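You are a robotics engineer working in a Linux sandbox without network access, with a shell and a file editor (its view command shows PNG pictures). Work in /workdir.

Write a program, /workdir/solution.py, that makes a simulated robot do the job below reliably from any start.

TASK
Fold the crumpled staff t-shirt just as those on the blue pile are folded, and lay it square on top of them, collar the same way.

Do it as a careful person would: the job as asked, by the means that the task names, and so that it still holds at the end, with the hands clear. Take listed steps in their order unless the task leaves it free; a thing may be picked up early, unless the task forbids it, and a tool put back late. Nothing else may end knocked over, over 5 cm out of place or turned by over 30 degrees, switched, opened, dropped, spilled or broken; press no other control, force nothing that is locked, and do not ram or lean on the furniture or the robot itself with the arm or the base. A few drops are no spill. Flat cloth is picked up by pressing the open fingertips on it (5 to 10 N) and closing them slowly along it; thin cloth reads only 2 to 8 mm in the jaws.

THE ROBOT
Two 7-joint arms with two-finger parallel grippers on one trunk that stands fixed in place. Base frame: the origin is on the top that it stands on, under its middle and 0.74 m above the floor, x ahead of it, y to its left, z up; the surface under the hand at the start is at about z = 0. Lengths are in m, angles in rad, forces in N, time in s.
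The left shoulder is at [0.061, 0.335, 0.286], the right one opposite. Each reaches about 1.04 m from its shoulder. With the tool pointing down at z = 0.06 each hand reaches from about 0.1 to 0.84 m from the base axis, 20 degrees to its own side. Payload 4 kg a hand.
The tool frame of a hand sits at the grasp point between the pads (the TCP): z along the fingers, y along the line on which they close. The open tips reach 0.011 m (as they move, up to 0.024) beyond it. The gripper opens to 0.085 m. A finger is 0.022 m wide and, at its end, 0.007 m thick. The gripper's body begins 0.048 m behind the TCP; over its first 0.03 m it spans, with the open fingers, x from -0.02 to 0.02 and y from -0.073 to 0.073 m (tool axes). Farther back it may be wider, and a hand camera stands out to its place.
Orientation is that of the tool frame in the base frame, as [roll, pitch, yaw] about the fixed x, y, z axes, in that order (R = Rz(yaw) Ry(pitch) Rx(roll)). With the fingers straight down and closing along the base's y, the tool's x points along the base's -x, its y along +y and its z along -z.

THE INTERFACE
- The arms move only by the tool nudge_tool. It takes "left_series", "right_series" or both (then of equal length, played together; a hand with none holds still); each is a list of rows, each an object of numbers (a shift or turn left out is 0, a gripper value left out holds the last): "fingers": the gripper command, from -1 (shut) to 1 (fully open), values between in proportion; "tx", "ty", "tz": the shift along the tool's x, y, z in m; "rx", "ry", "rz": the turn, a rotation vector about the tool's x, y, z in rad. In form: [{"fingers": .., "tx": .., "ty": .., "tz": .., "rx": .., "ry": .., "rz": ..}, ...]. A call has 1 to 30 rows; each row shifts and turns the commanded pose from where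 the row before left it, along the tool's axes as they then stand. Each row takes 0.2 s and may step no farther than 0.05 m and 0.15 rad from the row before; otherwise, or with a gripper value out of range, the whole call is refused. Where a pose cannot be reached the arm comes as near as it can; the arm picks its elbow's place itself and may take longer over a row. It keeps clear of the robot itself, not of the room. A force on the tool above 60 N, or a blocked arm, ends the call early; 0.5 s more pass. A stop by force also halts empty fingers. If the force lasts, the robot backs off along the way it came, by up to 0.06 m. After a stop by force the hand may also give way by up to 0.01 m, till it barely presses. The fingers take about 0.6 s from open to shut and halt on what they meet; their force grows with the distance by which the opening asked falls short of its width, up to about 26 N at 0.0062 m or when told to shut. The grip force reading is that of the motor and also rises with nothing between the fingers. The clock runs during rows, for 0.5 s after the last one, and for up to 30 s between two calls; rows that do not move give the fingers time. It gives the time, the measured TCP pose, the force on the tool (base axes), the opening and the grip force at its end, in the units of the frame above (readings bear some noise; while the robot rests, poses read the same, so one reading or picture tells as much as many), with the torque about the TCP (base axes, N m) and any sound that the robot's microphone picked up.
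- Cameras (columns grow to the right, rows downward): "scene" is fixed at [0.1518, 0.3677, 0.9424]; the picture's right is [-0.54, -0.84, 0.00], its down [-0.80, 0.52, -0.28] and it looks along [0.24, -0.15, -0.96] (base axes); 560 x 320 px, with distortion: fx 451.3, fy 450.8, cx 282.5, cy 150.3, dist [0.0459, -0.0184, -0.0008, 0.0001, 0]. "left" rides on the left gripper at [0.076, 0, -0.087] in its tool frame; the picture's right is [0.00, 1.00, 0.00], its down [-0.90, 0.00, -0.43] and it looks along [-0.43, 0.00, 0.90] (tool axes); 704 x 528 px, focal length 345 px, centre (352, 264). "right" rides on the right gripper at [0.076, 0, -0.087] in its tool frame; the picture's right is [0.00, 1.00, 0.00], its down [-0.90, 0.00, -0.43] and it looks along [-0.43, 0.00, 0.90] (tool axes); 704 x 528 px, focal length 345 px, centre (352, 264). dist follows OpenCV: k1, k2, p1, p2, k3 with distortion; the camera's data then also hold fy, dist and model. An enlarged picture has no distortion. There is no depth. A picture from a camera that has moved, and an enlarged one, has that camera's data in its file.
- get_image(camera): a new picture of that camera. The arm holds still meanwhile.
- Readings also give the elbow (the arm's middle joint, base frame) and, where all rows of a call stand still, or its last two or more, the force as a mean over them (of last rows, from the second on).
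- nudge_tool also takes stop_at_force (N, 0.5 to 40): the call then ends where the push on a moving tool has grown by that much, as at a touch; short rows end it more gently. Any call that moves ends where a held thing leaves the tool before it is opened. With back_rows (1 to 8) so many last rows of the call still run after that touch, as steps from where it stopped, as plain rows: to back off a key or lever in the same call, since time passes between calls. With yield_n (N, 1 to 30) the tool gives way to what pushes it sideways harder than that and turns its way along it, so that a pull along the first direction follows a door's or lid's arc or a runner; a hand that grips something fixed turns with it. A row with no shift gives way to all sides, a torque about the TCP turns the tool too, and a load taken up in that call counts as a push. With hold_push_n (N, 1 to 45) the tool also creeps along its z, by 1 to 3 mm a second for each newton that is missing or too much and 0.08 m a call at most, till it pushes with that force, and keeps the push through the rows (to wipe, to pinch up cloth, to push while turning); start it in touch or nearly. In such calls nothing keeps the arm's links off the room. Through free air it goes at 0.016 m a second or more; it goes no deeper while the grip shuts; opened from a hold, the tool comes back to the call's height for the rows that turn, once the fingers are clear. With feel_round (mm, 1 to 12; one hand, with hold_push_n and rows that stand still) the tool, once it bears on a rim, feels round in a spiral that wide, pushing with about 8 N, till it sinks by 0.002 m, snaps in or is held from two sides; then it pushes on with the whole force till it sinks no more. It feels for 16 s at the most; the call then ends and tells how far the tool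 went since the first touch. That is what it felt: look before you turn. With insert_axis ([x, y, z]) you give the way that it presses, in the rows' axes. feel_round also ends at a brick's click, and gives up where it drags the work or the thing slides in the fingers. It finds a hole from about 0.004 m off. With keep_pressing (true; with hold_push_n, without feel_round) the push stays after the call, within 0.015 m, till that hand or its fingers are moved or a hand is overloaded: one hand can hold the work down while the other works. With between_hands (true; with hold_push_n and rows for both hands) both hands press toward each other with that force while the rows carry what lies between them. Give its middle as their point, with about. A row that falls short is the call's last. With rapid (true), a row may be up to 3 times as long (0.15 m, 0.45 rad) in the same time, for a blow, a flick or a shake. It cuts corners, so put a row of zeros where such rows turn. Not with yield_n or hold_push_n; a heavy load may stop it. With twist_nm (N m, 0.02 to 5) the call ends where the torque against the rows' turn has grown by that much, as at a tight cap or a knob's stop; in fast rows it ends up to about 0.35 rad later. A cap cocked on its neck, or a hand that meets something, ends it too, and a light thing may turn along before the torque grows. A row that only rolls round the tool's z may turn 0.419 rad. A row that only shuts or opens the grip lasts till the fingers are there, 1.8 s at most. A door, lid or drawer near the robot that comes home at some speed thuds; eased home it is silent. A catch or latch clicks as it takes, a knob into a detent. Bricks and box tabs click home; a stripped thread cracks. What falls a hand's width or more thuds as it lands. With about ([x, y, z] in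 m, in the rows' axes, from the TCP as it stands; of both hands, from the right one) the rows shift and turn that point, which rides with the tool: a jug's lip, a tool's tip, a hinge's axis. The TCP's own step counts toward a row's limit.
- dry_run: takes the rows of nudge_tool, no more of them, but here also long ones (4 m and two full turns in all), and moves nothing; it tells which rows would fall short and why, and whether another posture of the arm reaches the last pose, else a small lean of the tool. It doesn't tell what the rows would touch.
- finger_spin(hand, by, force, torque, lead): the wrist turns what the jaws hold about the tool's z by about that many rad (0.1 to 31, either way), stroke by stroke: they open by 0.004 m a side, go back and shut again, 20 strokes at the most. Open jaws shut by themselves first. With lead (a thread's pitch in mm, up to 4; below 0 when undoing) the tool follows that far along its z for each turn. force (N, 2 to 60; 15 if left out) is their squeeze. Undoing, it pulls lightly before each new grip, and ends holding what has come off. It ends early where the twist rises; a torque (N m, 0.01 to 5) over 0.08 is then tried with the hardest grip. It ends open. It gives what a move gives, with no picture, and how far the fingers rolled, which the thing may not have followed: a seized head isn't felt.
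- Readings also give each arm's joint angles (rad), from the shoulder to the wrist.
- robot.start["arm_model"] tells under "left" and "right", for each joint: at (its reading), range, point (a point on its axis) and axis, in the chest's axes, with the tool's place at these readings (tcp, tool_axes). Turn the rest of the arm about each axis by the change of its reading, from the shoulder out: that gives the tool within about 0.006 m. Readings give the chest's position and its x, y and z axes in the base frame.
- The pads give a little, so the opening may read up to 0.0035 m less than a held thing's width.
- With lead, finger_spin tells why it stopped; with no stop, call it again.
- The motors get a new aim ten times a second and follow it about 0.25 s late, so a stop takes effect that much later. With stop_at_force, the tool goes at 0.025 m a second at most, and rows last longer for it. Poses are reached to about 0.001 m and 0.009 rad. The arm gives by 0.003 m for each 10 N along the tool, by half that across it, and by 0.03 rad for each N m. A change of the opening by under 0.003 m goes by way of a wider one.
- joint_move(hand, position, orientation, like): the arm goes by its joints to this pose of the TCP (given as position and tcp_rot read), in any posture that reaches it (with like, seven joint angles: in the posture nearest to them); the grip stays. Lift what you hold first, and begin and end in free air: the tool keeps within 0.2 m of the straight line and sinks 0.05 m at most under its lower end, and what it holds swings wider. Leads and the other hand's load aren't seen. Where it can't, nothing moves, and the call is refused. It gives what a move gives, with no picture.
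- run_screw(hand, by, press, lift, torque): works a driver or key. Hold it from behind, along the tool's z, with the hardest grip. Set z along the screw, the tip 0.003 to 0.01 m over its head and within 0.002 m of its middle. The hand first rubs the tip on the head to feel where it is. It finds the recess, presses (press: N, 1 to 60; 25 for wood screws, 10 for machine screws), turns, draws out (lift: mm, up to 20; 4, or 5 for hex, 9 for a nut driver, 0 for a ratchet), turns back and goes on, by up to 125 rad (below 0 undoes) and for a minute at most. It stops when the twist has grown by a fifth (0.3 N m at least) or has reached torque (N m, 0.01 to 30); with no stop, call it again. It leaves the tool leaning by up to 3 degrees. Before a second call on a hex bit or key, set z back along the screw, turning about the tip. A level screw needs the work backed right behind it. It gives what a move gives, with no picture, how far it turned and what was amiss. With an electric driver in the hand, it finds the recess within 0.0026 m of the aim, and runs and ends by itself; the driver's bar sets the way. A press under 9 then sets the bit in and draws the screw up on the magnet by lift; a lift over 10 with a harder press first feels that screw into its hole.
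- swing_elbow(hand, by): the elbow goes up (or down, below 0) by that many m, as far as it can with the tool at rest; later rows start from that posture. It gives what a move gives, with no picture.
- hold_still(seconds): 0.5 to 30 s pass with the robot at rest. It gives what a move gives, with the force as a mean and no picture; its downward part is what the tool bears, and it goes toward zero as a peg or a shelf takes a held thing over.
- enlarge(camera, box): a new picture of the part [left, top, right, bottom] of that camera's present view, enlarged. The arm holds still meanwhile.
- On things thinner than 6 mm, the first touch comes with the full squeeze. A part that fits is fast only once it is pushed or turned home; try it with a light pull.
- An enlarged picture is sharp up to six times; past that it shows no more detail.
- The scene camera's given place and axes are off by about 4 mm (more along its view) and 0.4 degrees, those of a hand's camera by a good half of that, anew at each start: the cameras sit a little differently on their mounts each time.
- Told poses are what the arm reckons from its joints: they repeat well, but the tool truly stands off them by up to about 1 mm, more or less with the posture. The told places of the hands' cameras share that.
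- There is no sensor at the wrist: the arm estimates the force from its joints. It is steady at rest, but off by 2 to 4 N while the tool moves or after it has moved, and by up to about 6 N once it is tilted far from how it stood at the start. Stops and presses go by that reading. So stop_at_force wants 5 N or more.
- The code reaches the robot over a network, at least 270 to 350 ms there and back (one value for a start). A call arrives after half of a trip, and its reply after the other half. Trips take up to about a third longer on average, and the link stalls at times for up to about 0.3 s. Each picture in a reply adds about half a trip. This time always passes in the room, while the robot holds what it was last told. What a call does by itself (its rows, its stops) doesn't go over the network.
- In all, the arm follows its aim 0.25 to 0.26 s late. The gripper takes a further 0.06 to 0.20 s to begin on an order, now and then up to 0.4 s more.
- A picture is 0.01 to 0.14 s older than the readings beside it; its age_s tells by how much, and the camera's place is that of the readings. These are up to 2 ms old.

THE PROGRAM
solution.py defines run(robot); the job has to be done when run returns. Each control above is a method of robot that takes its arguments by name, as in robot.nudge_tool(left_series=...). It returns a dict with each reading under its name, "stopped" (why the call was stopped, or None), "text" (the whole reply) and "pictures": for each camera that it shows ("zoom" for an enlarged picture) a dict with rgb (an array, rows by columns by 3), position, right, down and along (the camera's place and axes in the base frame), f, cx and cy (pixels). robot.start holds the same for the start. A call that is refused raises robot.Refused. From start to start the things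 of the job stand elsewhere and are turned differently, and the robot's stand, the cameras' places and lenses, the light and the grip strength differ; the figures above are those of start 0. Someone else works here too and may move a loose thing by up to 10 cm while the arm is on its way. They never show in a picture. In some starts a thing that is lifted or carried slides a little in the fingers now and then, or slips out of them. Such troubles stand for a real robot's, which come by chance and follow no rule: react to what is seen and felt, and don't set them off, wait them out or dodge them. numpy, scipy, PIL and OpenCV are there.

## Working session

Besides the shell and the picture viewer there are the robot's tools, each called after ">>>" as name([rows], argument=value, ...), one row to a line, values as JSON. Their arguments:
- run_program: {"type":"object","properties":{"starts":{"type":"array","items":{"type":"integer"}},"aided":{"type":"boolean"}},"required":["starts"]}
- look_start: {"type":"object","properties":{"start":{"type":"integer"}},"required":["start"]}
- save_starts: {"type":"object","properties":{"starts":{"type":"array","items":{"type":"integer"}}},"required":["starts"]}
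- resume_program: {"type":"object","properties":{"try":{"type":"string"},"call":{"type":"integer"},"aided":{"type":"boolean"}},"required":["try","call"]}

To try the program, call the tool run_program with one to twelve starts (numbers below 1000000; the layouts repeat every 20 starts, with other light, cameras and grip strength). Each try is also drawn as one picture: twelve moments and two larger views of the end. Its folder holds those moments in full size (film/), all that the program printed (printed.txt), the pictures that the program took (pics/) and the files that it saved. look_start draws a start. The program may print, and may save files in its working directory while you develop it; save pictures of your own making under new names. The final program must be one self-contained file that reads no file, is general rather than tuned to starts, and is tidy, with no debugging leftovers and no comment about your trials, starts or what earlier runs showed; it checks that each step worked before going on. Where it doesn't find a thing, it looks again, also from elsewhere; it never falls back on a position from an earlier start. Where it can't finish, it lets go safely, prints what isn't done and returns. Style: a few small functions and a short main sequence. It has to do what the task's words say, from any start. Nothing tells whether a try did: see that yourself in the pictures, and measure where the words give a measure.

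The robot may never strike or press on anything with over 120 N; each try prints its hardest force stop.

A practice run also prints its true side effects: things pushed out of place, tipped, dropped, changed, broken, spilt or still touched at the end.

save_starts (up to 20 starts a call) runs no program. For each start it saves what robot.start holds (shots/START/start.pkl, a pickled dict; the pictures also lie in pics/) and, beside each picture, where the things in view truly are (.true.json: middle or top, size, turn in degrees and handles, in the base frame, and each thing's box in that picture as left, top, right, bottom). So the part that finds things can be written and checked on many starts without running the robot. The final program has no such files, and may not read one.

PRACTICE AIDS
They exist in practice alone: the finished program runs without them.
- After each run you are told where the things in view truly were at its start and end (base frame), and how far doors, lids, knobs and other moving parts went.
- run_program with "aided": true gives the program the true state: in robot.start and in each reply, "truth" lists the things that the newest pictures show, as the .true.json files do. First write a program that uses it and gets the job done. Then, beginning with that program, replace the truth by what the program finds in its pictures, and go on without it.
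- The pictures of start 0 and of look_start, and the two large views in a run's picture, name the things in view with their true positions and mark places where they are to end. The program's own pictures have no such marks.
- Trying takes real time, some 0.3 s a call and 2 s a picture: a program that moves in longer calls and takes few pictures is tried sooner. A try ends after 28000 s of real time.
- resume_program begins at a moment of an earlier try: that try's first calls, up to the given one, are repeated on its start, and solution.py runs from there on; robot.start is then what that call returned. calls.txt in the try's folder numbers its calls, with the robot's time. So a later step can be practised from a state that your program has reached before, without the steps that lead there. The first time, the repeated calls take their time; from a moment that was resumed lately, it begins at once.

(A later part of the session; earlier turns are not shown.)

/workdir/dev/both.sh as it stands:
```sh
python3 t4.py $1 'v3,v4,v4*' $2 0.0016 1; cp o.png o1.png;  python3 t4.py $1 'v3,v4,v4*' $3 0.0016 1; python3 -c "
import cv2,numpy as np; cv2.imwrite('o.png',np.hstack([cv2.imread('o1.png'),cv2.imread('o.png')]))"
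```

>>> run_program(starts=[130,131,132,133,134,135,136,137,138,139,141,142])

```text
start 130: the program ran to its end; ended at 249 s after 96 calls; force stops 0; side effects: none; picture: runs/042_start130/film.png
truly, at the start (base frame, m): crumpled staff t-shirt middle [0.279, 0.462, 0.021], its own corners (two of the hem, then the upper outer ends) [[0.176, 0.563, 0.002], [0.158, 0.432, 0.001], [0.169, 0.578, 0.025], [0.367, 0.465, 0.027]], the middle of its top edge [0.491, 0.548, 0.002], 27% lying open
truly, at the end (base frame, m): crumpled staff t-shirt middle [0.188, 0.81, 0.052], its own corners (two of the hem, then the upper outer ends) [[0.306, 0.876, 0.048], [0.338, 0.719, 0.049], [0.249, 0.846, 0.053], [0.254, 0.771, 0.054]], the middle of its top edge [0.367, 0.814, 0.041], 28% lying open; folded staff t-shirt middle [0.193, 0.803, 0.029], turned -88.0 degrees; folded staff t-shirt middle [0.201, 0.795, 0.009], turned -91.0 degrees

start 131: the program ran to its end; ended at 224 s after 88 calls; force stops 0; side effects: none; picture: runs/042_start131/film.png
truly, at the start (base frame, m): crumpled staff t-shirt middle [0.265, 0.445, 0.021], its own corners (two of the hem, then the upper outer ends) [[0.173, 0.557, 0.002], [0.141, 0.428, 0.001], [0.168, 0.572, 0.025], [0.353, 0.439, 0.027]], the middle of its top edge [0.485, 0.508, 0.002], 26% lying open
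truly, at the end (base frame, m): crumpled staff t-shirt middle [0.182, 0.807, 0.052], its own corners (two of the hem, then the upper outer ends) [[0.297, 0.834, 0.049], [0.311, 0.751, 0.042], [0.231, 0.883, 0.057], [0.232, 0.771, 0.051]], the middle of its top edge [0.369, 0.802, 0.041], 28% lying open; folded staff t-shirt middle [0.194, 0.802, 0.029], turned -89.0 degrees; folded staff t-shirt middle [0.201, 0.795, 0.009], turned -91.0 degrees

start 132: the program ran to its end; ended at 249 s after 97 calls; force stops 0; side effects: none; picture: runs/042_start132/film.png
truly, at the start (base frame, m): crumpled staff t-shirt middle [0.269, 0.48, 0.021], its own corners (two of the hem, then the upper outer ends) [[0.168, 0.584, 0.002], [0.148, 0.453, 0.001], [0.162, 0.599, 0.025], [0.357, 0.481, 0.027]], the middle of its top edge [0.483, 0.561, 0.002], 27% lying open
truly, at the end (base frame, m): crumpled staff t-shirt middle [0.178, 0.807, 0.051], its own corners (two of the hem, then the upper outer ends) [[0.291, 0.857, 0.048], [0.32, 0.767, 0.044], [0.24, 0.874, 0.063], [0.239, 0.761, 0.049]], the middle of its top edge [0.36, 0.801, 0.041], 28% lying open; folded staff t-shirt middle [0.195, 0.802, 0.029], turned -89.0 degrees; folded staff t-shirt middle [0.201, 0.794, 0.009], turned -91.0 degrees

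start 133: the program ran to its end; ended at 205 s after 84 calls; force stops 0; side effects: none; picture: runs/042_start133/film.png
truly, at the start (base frame, m): crumpled staff t-shirt middle [0.268, 0.446, 0.022], its own corners (two of the hem, then the upper outer ends) [[0.164, 0.546, 0.002], [0.148, 0.414, 0.001], [0.157, 0.561, 0.025], [0.356, 0.45, 0.027]], the middle of its top edge [0.479, 0.534, 0.002], 27% lying open; folded staff t-shirt middle [0.195, 0.802, 0.029], turned -89.0 degrees
truly, at the end (base frame, m): crumpled staff t-shirt middle [0.408, 0.608, 0.039], its own corners (two of the hem, then the upper outer ends) [[0.423, 0.727, 0.013], [0.331, 0.673, 0.063], [0.382, 0.629, 0.001], [0.428, 0.538, 0.001]], the middle of its top edge [0.39, 0.427, 0.017], 15% lying open
Not done: the shirt does not lie neatly folded on the pile (fold sides: the front of the shirt is not in view).

start 134: the program ran to its end; ended at 247 s after 97 calls; force stops 0; side effects: none; picture: runs/042_start134/film.png
truly, at the start (base frame, m): crumpled staff t-shirt middle [0.295, 0.473, 0.021], its own corners (two of the hem, then the upper outer ends) [[0.196, 0.579, 0.002], [0.173, 0.448, 0.001], [0.19, 0.594, 0.025], [0.383, 0.472, 0.027]], the middle of its top edge [0.51, 0.549, 0.002], 27% lying open
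truly, at the end (base frame, m): crumpled staff t-shirt middle [0.192, 0.786, 0.053], its own corners (two of the hem, then the upper outer ends) [[0.317, 0.841, 0.053], [0.298, 0.724, 0.049], [0.26, 0.859, 0.061], [0.256, 0.752, 0.059]], the middle of its top edge [0.368, 0.778, 0.041], 27% lying open; folded staff t-shirt middle [0.192, 0.804, 0.029], turned -89.0 degrees; folded staff t-shirt middle [0.2, 0.796, 0.009], turned -91.0 degrees

start 135: the program ran to its end; ended at 239 s after 91 calls; force stops 0; side effects: none; picture: runs/042_start135/film.png
truly, at the start (base frame, m): crumpled staff t-shirt middle [0.279, 0.435, 0.021], its own corners (two of the hem, then the upper outer ends) [[0.199, 0.556, 0.002], [0.154, 0.43, 0.001], [0.196, 0.571, 0.025], [0.366, 0.42, 0.027]], the middle of its top edge [0.504, 0.475, 0.002], 27% lying open; folded staff t-shirt middle [0.195, 0.802, 0.029], turned -89.0 degrees; folded staff t-shirt middle [0.201, 0.794, 0.009], turned -91.0 degrees
truly, at the end (base frame, m): crumpled staff t-shirt middle [0.179, 0.8, 0.051], its own corners (two of the hem, then the upper outer ends) [[0.313, 0.877, 0.05], [0.305, 0.736, 0.051], [0.244, 0.861, 0.05], [0.237, 0.744, 0.048]], the middle of its top edge [0.356, 0.779, 0.041], 28% lying open; folded staff t-shirt middle [0.195, 0.802, 0.029], turned -89.0 degrees; folded staff t-shirt middle [0.201, 0.794, 0.009], turned -91.0 degrees

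start 136: the program ran to its end; ended at 236 s after 92 calls; force stops 0; side effects: none; picture: runs/042_start136/film.png
truly, at the start (base frame, m): crumpled staff t-shirt middle [0.26, 0.445, 0.022], its own corners (two of the hem, then the upper outer ends) [[0.151, 0.54, 0.002], [0.142, 0.407, 0.001], [0.144, 0.554, 0.025], [0.348, 0.453, 0.027]], the middle of its top edge [0.467, 0.543, 0.002], 27% lying open; folded staff t-shirt middle [0.195, 0.802, 0.029], turned -89.0 degrees; folded staff t-shirt middle [0.201, 0.794, 0.009], turned -91.0 degrees
truly, at the end (base frame, m): crumpled staff t-shirt middle [0.185, 0.799, 0.051], its own corners (two of the hem, then the upper outer ends) [[0.305, 0.855, 0.048], [0.326, 0.726, 0.044], [0.24, 0.862, 0.059], [0.259, 0.749, 0.052]], the middle of its top edge [0.367, 0.808, 0.041], 29% lying open; folded staff t-shirt middle [0.195, 0.802, 0.029], turned -89.0 degrees; folded staff t-shirt middle [0.201, 0.794, 0.009], turned -91.0 degrees

start 137: the program ran to its end; ended at 265 s after 101 calls; force stops 0; side effects: none; picture: runs/042_start137/film.png
truly, at the start (base frame, m): crumpled staff t-shirt middle [0.262, 0.469, 0.021], its own corners (two of the hem, then the upper outer ends) [[0.158, 0.569, 0.002], [0.142, 0.437, 0.001], [0.151, 0.584, 0.025], [0.35, 0.473, 0.027]], the middle of its top edge [0.473, 0.557, 0.002], 27% lying open; folded staff t-shirt middle [0.195, 0.802, 0.029], turned -89.0 degrees; folded staff t-shirt middle [0.201, 0.794, 0.009], turned -91.0 degrees
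truly, at the end (base frame, m): crumpled staff t-shirt middle [0.189, 0.818, 0.052], its own corners (two of the hem, then the upper outer ends) [[0.292, 0.893, 0.047], [0.33, 0.776, 0.045], [0.254, 0.868, 0.068], [0.27, 0.81, 0.05]], the middle of its top edge [0.373, 0.831, 0.041], 29% lying open; folded staff t-shirt middle [0.195, 0.802, 0.029], turned -89.0 degrees; folded staff t-shirt middle [0.201, 0.794, 0.009], turned -91.0 degrees

start 138: the program ran to its end; ended at 228 s after 88 calls; force stops 0; side effects: none; picture: runs/042_start138/film.png
truly, at the start (base frame, m): crumpled staff t-shirt middle [0.286, 0.455, 0.021], its own corners (two of the hem, then the upper outer ends) [[0.181, 0.554, 0.002], [0.166, 0.422, 0.001], [0.175, 0.569, 0.025], [0.374, 0.459, 0.027]], the middle of its top edge [0.497, 0.544, 0.002], 27% lying open
truly, at the end (base frame, m): crumpled staff t-shirt middle [0.172, 0.801, 0.053], its own corners (two of the hem, then the upper outer ends) [[0.303, 0.848, 0.048], [0.313, 0.761, 0.052], [0.234, 0.854, 0.057], [0.226, 0.771, 0.054]], the middle of its top edge [0.36, 0.769, 0.041], 28% lying open; folded staff t-shirt middle [0.195, 0.802, 0.029], turned -89.0 degrees; folded staff t-shirt middle [0.201, 0.794, 0.009], turned -91.0 degrees

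start 139: the program ran to its end; ended at 226 s after 87 calls; force stops 0; side effects: none; picture: runs/042_start139/film.png
truly, at the start (base frame, m): crumpled staff t-shirt middle [0.258, 0.474, 0.021], its own corners (two of the hem, then the upper outer ends) [[0.158, 0.579, 0.002], [0.136, 0.448, 0.001], [0.152, 0.594, 0.025], [0.346, 0.474, 0.027]], the middle of its top edge [0.473, 0.553, 0.002], 26% lying open
truly, at the end (base frame, m): crumpled staff t-shirt middle [0.191, 0.797, 0.052], its own corners (two of the hem, then the upper outer ends) [[0.308, 0.902, 0.043], [0.298, 0.73, 0.055], [0.258, 0.862, 0.057], [0.254, 0.75, 0.049]], the middle of its top edge [0.381, 0.796, 0.038], 29% lying open; folded staff t-shirt middle [0.193, 0.804, 0.029], turned -88.0 degrees; folded staff t-shirt middle [0.201, 0.795, 0.009], turned -91.0 degrees
Not done: the shirt does not lie neatly folded on the pile (its edges are out of line).

start 141: the program ran to its end; ended at 252 s after 100 calls; force stops 0; side effects: none; picture: runs/042_start141/film.png
truly, at the start (base frame, m): crumpled staff t-shirt middle [0.264, 0.473, 0.021], its own corners (two of the hem, then the upper outer ends) [[0.158, 0.571, 0.002], [0.144, 0.439, 0.001], [0.151, 0.586, 0.025], [0.352, 0.479, 0.027]], the middle of its top edge [0.474, 0.565, 0.002], 27% lying open; folded staff t-shirt middle [0.195, 0.802, 0.029], turned -89.0 degrees; folded staff t-shirt middle [0.201, 0.794, 0.009], turned -91.0 degrees
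truly, at the end (base frame, m): crumpled staff t-shirt middle [0.178, 0.812, 0.052], its own corners (two of the hem, then the upper outer ends) [[0.294, 0.887, 0.056], [0.32, 0.755, 0.046], [0.245, 0.874, 0.069], [0.244, 0.78, 0.055]], the middle of its top edge [0.369, 0.813, 0.041], 28% lying open; folded staff t-shirt middle [0.192, 0.803, 0.029], turned -88.0 degrees; folded staff t-shirt middle [0.201, 0.795, 0.009], turned -91.0 degrees

start 142: the program ran to its end; ended at 263 s after 111 calls; force stops 0; side effects: none; picture: runs/042_start142/film.png
truly, at the start (base frame, m): crumpled staff t-shirt middle [0.243, 0.455, 0.021], its own corners (two of the hem, then the upper outer ends) [[0.15, 0.565, 0.002], [0.12, 0.436, 0.001], [0.145, 0.581, 0.025], [0.331, 0.449, 0.027]], the middle of its top edge [0.462, 0.52, 0.002], 27% lying open; folded staff t-shirt middle [0.195, 0.802, 0.029], turned -89.0 degrees; folded staff t-shirt middle [0.201, 0.794, 0.009], turned -91.0 degrees
truly, at the end (base frame, m): crumpled staff t-shirt middle [0.187, 0.796, 0.053], its own corners (two of the hem, then the upper outer ends) [[0.3, 0.847, 0.049], [0.297, 0.661, 0.05], [0.26, 0.813, 0.055], [0.245, 0.747, 0.046]], the middle of its top edge [0.364, 0.814, 0.041], 29% lying open; folded staff t-shirt middle [0.195, 0.802, 0.029], turned -89.0 degrees; folded staff t-shirt middle [0.201, 0.794, 0.009], turned -91.0 degrees
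```

```bash
cd /workdir/dev; for s in 130 131 132 133 134 135 136 137 138 139 141 142; do echo == $s $(grep 'press/feel' ../runs/042_start$s/log.txt | tail -1 | cut -d'|' -f2 | cut -c1-50); grep -E '^(top|SETB)' ../runs/042_start$s/log.txt; done; sh both.sh 042 130,131,132,133,134,135 136,137,138,139,141,142
```

```text
== 130 l [0.0806, 0.6923, 0.0625] F [1.3, -2.4, 5.4] o 0
top [ 0.018  -0.142  -0.0036  0.0158  5.3752] over
top [ 0.013  -0.1384 -0.0009  0.0159  0.8437] over
== 131 l [0.0848, 0.6989, 0.0617] F [0.3, -0.8, 5.8] o 0
top [ 0.016  -0.1364 -0.0042  0.0161  3.089 ] over
top [ 0.013  -0.1323 -0.0036  0.0138  0.7924] over
== 132 l [0.081, 0.699, 0.062] F [1.5, -0.9, 5.2] o 0.0
top [ 0.0035 -0.1341 -0.0047  0.0122  2.0854] over
top [ 0.0031 -0.133  -0.0046  0.0121  0.3014] over
== 133 l [0.0835, 0.6942, 0.062] F [1.2, -2.2, 7.9] o 0.
SETBACK stopped in row 4 (right hand): the held thing left the tool; the commanded pose is now the measured one
SETBACK the front of the shirt is not in view
SETBACK the front of the shirt is not in view
== 134 l [0.0849, 0.6938, 0.0622] F [-0.1, -3.0, 5.9] o
top [ 0.024  -0.1522  0.0136  0.0218  6.2818] over
top [ 0.014  -0.145   0.0126  0.021   3.288 ] over
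top [ 0.011  -0.1426  0.012   0.021   0.962 ] over
== 135 l [0.0796, 0.6954, 0.0624] F [0.7, -2.8, 4.1] o 0
top [ 0.0054 -0.1337  0.0028  0.0119  2.2196] over
top [ 0.0022 -0.1339  0.0032  0.0114  1.1046] over
== 136 l [0.0805, 0.6953, 0.0625] F [2.0, -0.6, 6.8] o 0
top [ 0.01   -0.1465  0.0039  0.0184  2.0489] over
top [ 0.0039 -0.1435  0.0069  0.0175  0.3118] over
== 137 l [0.0816, 0.6929, 0.062] F [1.4, -3.1, 5.7] o 0.
top [ 0.029  -0.1495 -0.0068  0.0217  3.8543] over
top [ 0.02   -0.1463 -0.006   0.023   1.7818] over
top [ 0.018  -0.1454 -0.0065  0.0219  0.5434] over
top [ 0.018  -0.1447 -0.0064  0.0219  0.5178] over
top [ 0.013  -0.1451 -0.0068  0.0165  0.1419] over
== 138 l [0.0837, 0.6935, 0.062] F [3.5, -3.1, 7.9] o 0.
top [-0.0085 -0.1301  0.0099  0.0191  5.8666] over
== 139 l [0.082, 0.6964, 0.0625] F [0.8, -1.1, 5.5] o 0.
top [ 0.012  -0.1428  0.0068  0.0253  1.982 ] over
== 141 l [0.0818, 0.6945, 0.0619] F [0.5, -1.8, 8.9] o 0
top [ 0.0008 -0.13   -0.0063  0.0228  3.5577] over
top [-0.0024 -0.1293 -0.007   0.0226  1.3519] over
== 142 l [0.0805, 0.6971, 0.0625] F [2.1, -1.8, 5.3] o 0
top [ 0.02   -0.1523  0.0069  0.0198  7.6405] over
top [ 0.015  -0.1483  0.0077  0.019   3.1609] over
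top [ 0.012  -0.1482  0.0091  0.0194  1.2954] over
Traceback (most recent call last):
  File "<string>", line 2, in <module>
    import cv2,numpy as np; cv2.imwrite('o.png',np.hstack([cv2.imread('o1.png'),cv2.imread('o.png')]))
                                                ~~~~~~~~~^^^^^^^^^^^^^^^^^^^^^^^^^^^^^^^^^^^^^^^^^^^^
    return _nx.concatenate(arrs, 1, dtype=dtype, casting=casting)
           ~~~~~~~~~~~~~~~^^^^^^^^^^^^^^^^^^^^^^^^^^^^^^^^^^^^^^^
ValueError: all the input array dimensions except for the concatenation axis must match exactly, but along dimension 0, the array at index 0 has size 1465 and the array at index 1 has size 1758
```

View /workdir/dev/o.png

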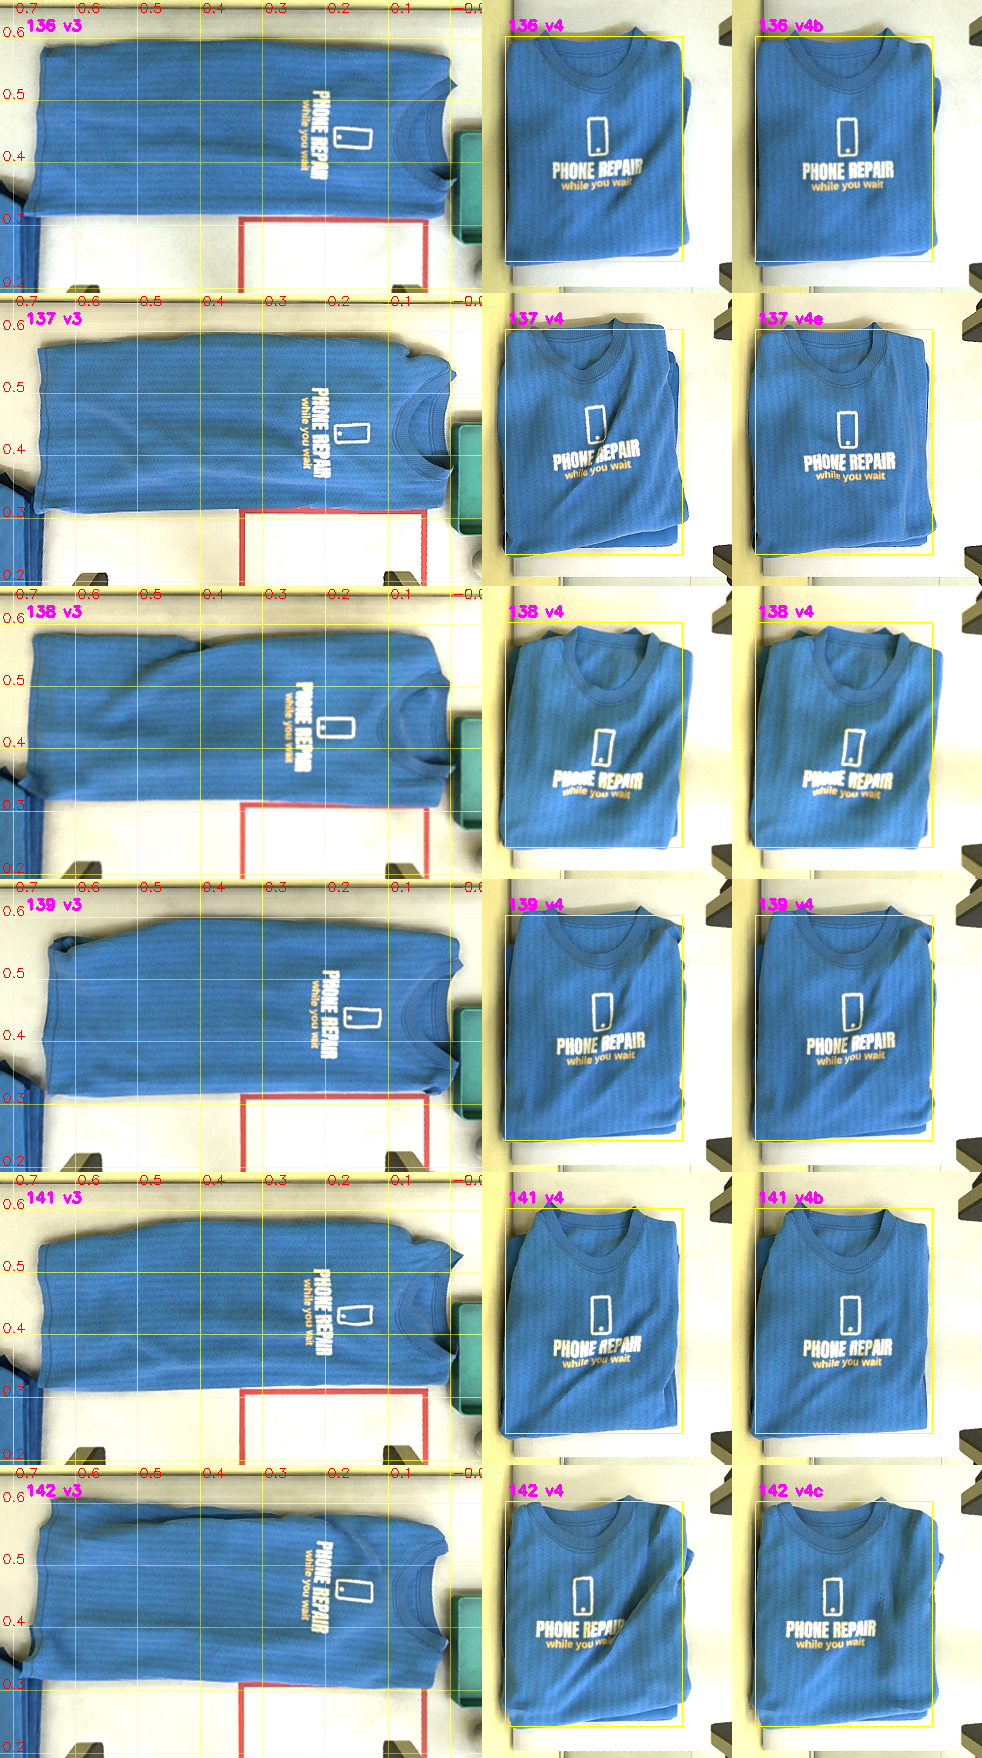

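```bash
cd /workdir/dev; grep -n -B22 -A8 'SETBACK stopped' ../runs/042_start133/log.txt | cut -c1-260; grep -l 'left the tool\|holds no cloth' ../runs/*/log.txt ../runs/*/printed.txt; python3 t4.py 042 'v2,v2b,v3,v4,v4*' 130,131,132,133,134,135 0.0016 1
```

```text
44-  [look/fold_sides] real 1281 t 106.9 | r [0.46, -0.0804, 0.301] F [0.4, -0.2, 0.8] o 0.0385 q [1.2, 0.5, 1.1, 1.4, 2.7, -1.5, -2.7] 
45-  [look/fold_sides] real 1287 t 110.9 | l [0.4812, 0.3186, 0.459] F [-1.1, 1.7, 1.7] o 0.0853 q [0.1, 0.2, 0.1, 1.1, -0.0, 1.8, -0.0] 
46-  pic v2
47-  [repose/fold_sides] real 1310 t 125.9 | r [0.46, -0.08, 0.2998] F [0.1, 1.7, -1.8] o 0.0385 q [0.6, 0.4, 0.1, 1.4, -0.0, 1.4, 0.1] 
48-  [pinch/fold_sides] real 1316 t 129.4 | l [0.41, 0.4725, 0.1302] F [0.1, 1.5, 0.9] o 0.0429 q [-0.2, 0.4, 0.3, 2.0, -0.2, 0.7, -0.3] | r [0.3348, 0.1136, 0.1316] F [-0.1, 0.1, -0.4] o 0.0424 q [0.9, 0.7, -0.1, 1.5, 0.1, 1.0, 0.2] 
49-  pic h2
50-  [pinch/fold_sides] real 1344 t 132.3 | l [0.4089, 0.4744, 0.0311] F [1.0, 0.6, 2.6] o 0.0429 q [-0.3, 0.6, 0.2, 2.1, -0.3, 0.4, -0.3] | r [0.3324, 0.1136, 0.0305] F [-0.3, -0.2, 0.8] o 0.0424 q [0.9, 0.8, -0.1, 1.6, 0.1, 0.7, 0.2] 
51-  [press/pinch] real 1376 t 133.8 | l [0.409, 0.4746, 0.0277] F [0.8, 0.1, 3.1] o 0.0429 q [-0.3, 0.6, 0.2, 2.1, -0.3, 0.4, -0.3] | r [0.3329, 0.1142, 0.0253] F [-0.6, 0.3, 7.1] o 0.0424 q [0.9, 0.8, -0.1, 1.6, 0.1, 0.7, 0.2] 
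52-  [press/pinch] real 1415 t 135.3 | l [0.4094, 0.4746, 0.0257] F [0.4, 2.0, 6.2] o 0.0429 q [-0.3, 0.6, 0.2, 2.1, -0.3, 0.4, -0.3] | r [0.3331, 0.1144, 0.0252] F [-1.5, 0.1, 7.8] o 0.0424 q [0.9, 0.8, -0.1, 1.6, 0.1, 0.7, 0.2] 
53-  [press/pinch] real 1449 t 136.8 | l [0.4098, 0.4741, 0.0254] F [1.1, 2.1, 8.3] o 0.0432 q [-0.3, 0.6, 0.2, 2.1, -0.3, 0.4, -0.3] | r [0.3329, 0.1145, 0.0253] F [-1.2, 1.5, 7.9] o 0.0429 q [0.9, 0.8, -0.1, 1.6, 0.1, 0.7, 0.2] 
54-  [pinch/fold_sides] real 1488 t 138.8 | l [0.4103, 0.474, 0.0266] F [0.1, 0.1, 8.4] o 0.0276 q [-0.3, 0.6, 0.2, 2.1, -0.3, 0.4, -0.3] | r [0.3327, 0.1159, 0.0267] F [-1.5, 1.8, 9.0] o 0.0276 q [0.9, 0.8, -0.1, 1.6, 0.1, 0.7, 0.2] 
55-  [pinch/fold_sides] real 1676 t 145.4 | l [0.4101, 0.4743, 0.0271] F [0.7, 0.8, 8.1] o 0.0073 q [-0.3, 0.6, 0.2, 2.1, -0.3, 0.4, -0.3] | r [0.333, 0.116, 0.0274] F [-1.6, 1.6, 9.0] o 0.0068 q [0.9, 0.8, -0.1, 1.6, 0.1, 0.7, 0.2] 
56-  [fold_sides/<module>] real 1796 t 149.7 | l [0.4204, 0.5779, 0.5667] F [0.0, 1.0, -0.9] o 0.0065 q [-0.4, 0.1, 0.6, 1.1, -0.5, 1.6, -0.7] | r [0.4166, 0.0211, 0.5667] F [1.9, 0.7, -3.2] o 0.0057 q [0.6, -0.0, -0.2, 1.4, 0.1, 1.0, 0.7] 
57-  [draw_taut/fold_sides] real 1839 t 152.2 | l [0.4198, 0.5779, 0.5667] F [-0.6, 0.2, -1.0] o 0.0065 q [-0.4, 0.1, 0.6, 1.1, -0.5, 1.6, -0.7] 
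58-  [draw_taut/fold_sides] real 1869 t 153.8 | l [0.4197, 0.5882, 0.5672] F [0.7, -0.3, 0.0] o 0.0065 q [-0.4, 0.1, 0.6, 1.1, -0.5, 1.6, -0.7] 
59-  [draw_taut/fold_sides] real 1901 t 155.6 | l [0.4196, 0.5986, 0.5672] F [1.5, -0.9, -1.2] o 0.0065 q [-0.5, 0.1, 0.6, 1.1, -0.5, 1.7, -0.7] 
60-  [draw_taut/fold_sides] real 1931 t 157.2 | l [0.4195, 0.6084, 0.5669] F [-0.4, 1.3, -1.9] o 0.0065 q [-0.5, 0.1, 0.6, 1.0, -0.6, 1.7, -0.6] 
61-  [draw_taut/fold_sides] real 1959 t 159.0 | l [0.4197, 0.6187, 0.5669] F [-1.4, 0.9, -1.4] o 0.0065 q [-0.5, 0.2, 0.6, 1.0, -0.6, 1.7, -0.6] 
62-  [draw_taut/fold_sides] real 1985 t 160.6 | l [0.4195, 0.6279, 0.5668] F [-1.5, -0.5, -1.5] o 0.0065 q [-0.5, 0.2, 0.6, 1.0, -0.6, 1.7, -0.6] 
63-  [draw_taut/fold_sides] real 2013 t 162.3 | l [0.4194, 0.6382, 0.5669] F [-0.6, -1.7, -0.6] o 0.0065 q [-0.6, 0.2, 0.6, 1.0, -0.6, 1.7, -0.6] 
64-  [draw_taut/fold_sides] real 2043 t 164.0 | l [0.4194, 0.6474, 0.5672] F [-1.6, -2.9, -1.4] o 0.0065 q [-0.6, 0.2, 0.6, 0.9, -0.7, 1.8, -0.6] 
65-  [fold_sides/<module>] real 2083 t 165.6 | l [0.3879, 0.6492, 0.5319] F [1.1, 3.1, -4.1] o 0.0065 q [-0.6, 0.2, 0.6, 1.1, -0.6, 1.7, -0.5] | r [0.3868, 0.0205, 0.5438] F [0.4, 0.5, -3.2] o 0.0 q [0.6, -0.1, -0.3, 1.4, 0.1, 1.1, 0.7] stopped in row 4 (right
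66:SETBACK stopped in row 4 (right hand): the held thing left the tool; the commanded pose is now the measured one
67-  [let_go/let_go] real 2105 t 166.9 | l [0.3867, 0.6489, 0.5344] F [0.5, 2.5, -2.1] o 0.0065 q [-0.6, 0.2, 0.6, 1.1, -0.6, 1.7, -0.5] | r [0.3857, 0.0205, 0.5459] F [1.1, 0.5, -1.7] o 0.0 q [0.6, -0.1, -0.3, 1.4, 0.1, 1.1, 0.7] 
68-  [let_go/let_go] real 2168 t 170.0 | l [0.3878, 0.6492, 0.1096] F [-0.6, 0.5, 1.1] o 0.0065 q [-0.8, 0.5, 0.4, 2.1, -1.2, 0.7, 0.6] 
69-  [let_go/let_go] real 2220 t 172.4 | l [0.3879, 0.6492, 0.1999] F [-0.2, 2.0, -1.0] o 0.0252 q [-0.7, 0.3, 0.5, 2.0, -0.9, 0.8, 0.2] | r [0.3859, 0.0204, 0.5458] F [0.7, 0.1, -1.9] o 0.026 q [0.6, -0.1, -0.3, 1.4, 0.1, 1.1, 0.7] 
70-  [look/fold_sides] real 2243 t 175.5 | r [0.46, -0.0807, 0.3009] F [1.9, 1.3, 0.3] o 0.026 q [0.5, 0.4, -0.1, 1.4, 0.1, 1.4, 0.0] 
71-  [look/fold_sides] real 2248 t 179.2 | l [0.4791, 0.3188, 0.4608] F [0.0, 2.0, 1.2] o 0.0853 q [0.1, 0.2, 0.1, 1.1, -0.0, 1.8, -0.0] 
72-  pic v2b
73-  [look/fold_sides] real 2254 t 182.4 | l [0.4812, 0.4397, 0.4399] F [0.3, 1.7, 0.4] o 0.0853 q [-0.2, 0.3, 0.1, 1.1, -0.1, 1.7, 0.3] 
74-  pic v2c
../runs/007_start140/log.txt
../runs/011_start10/log.txt
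../runs/011_start4/log.txt
../runs/011_start5/log.txt
../runs/011_start6/log.txt
../runs/016_start23/log.txt
../runs/016_start28/log.txt
../runs/016_start29/log.txt
../runs/018_start50/log.txt
../runs/020_start44/log.txt
../runs/022_start54/log.txt
../runs/022_start63/log.txt
../runs/026_start85/log.txt
../runs/042_start133/log.txt
../runs/022_start63/printed.txt
../runs/026_start85/printed.txt
```

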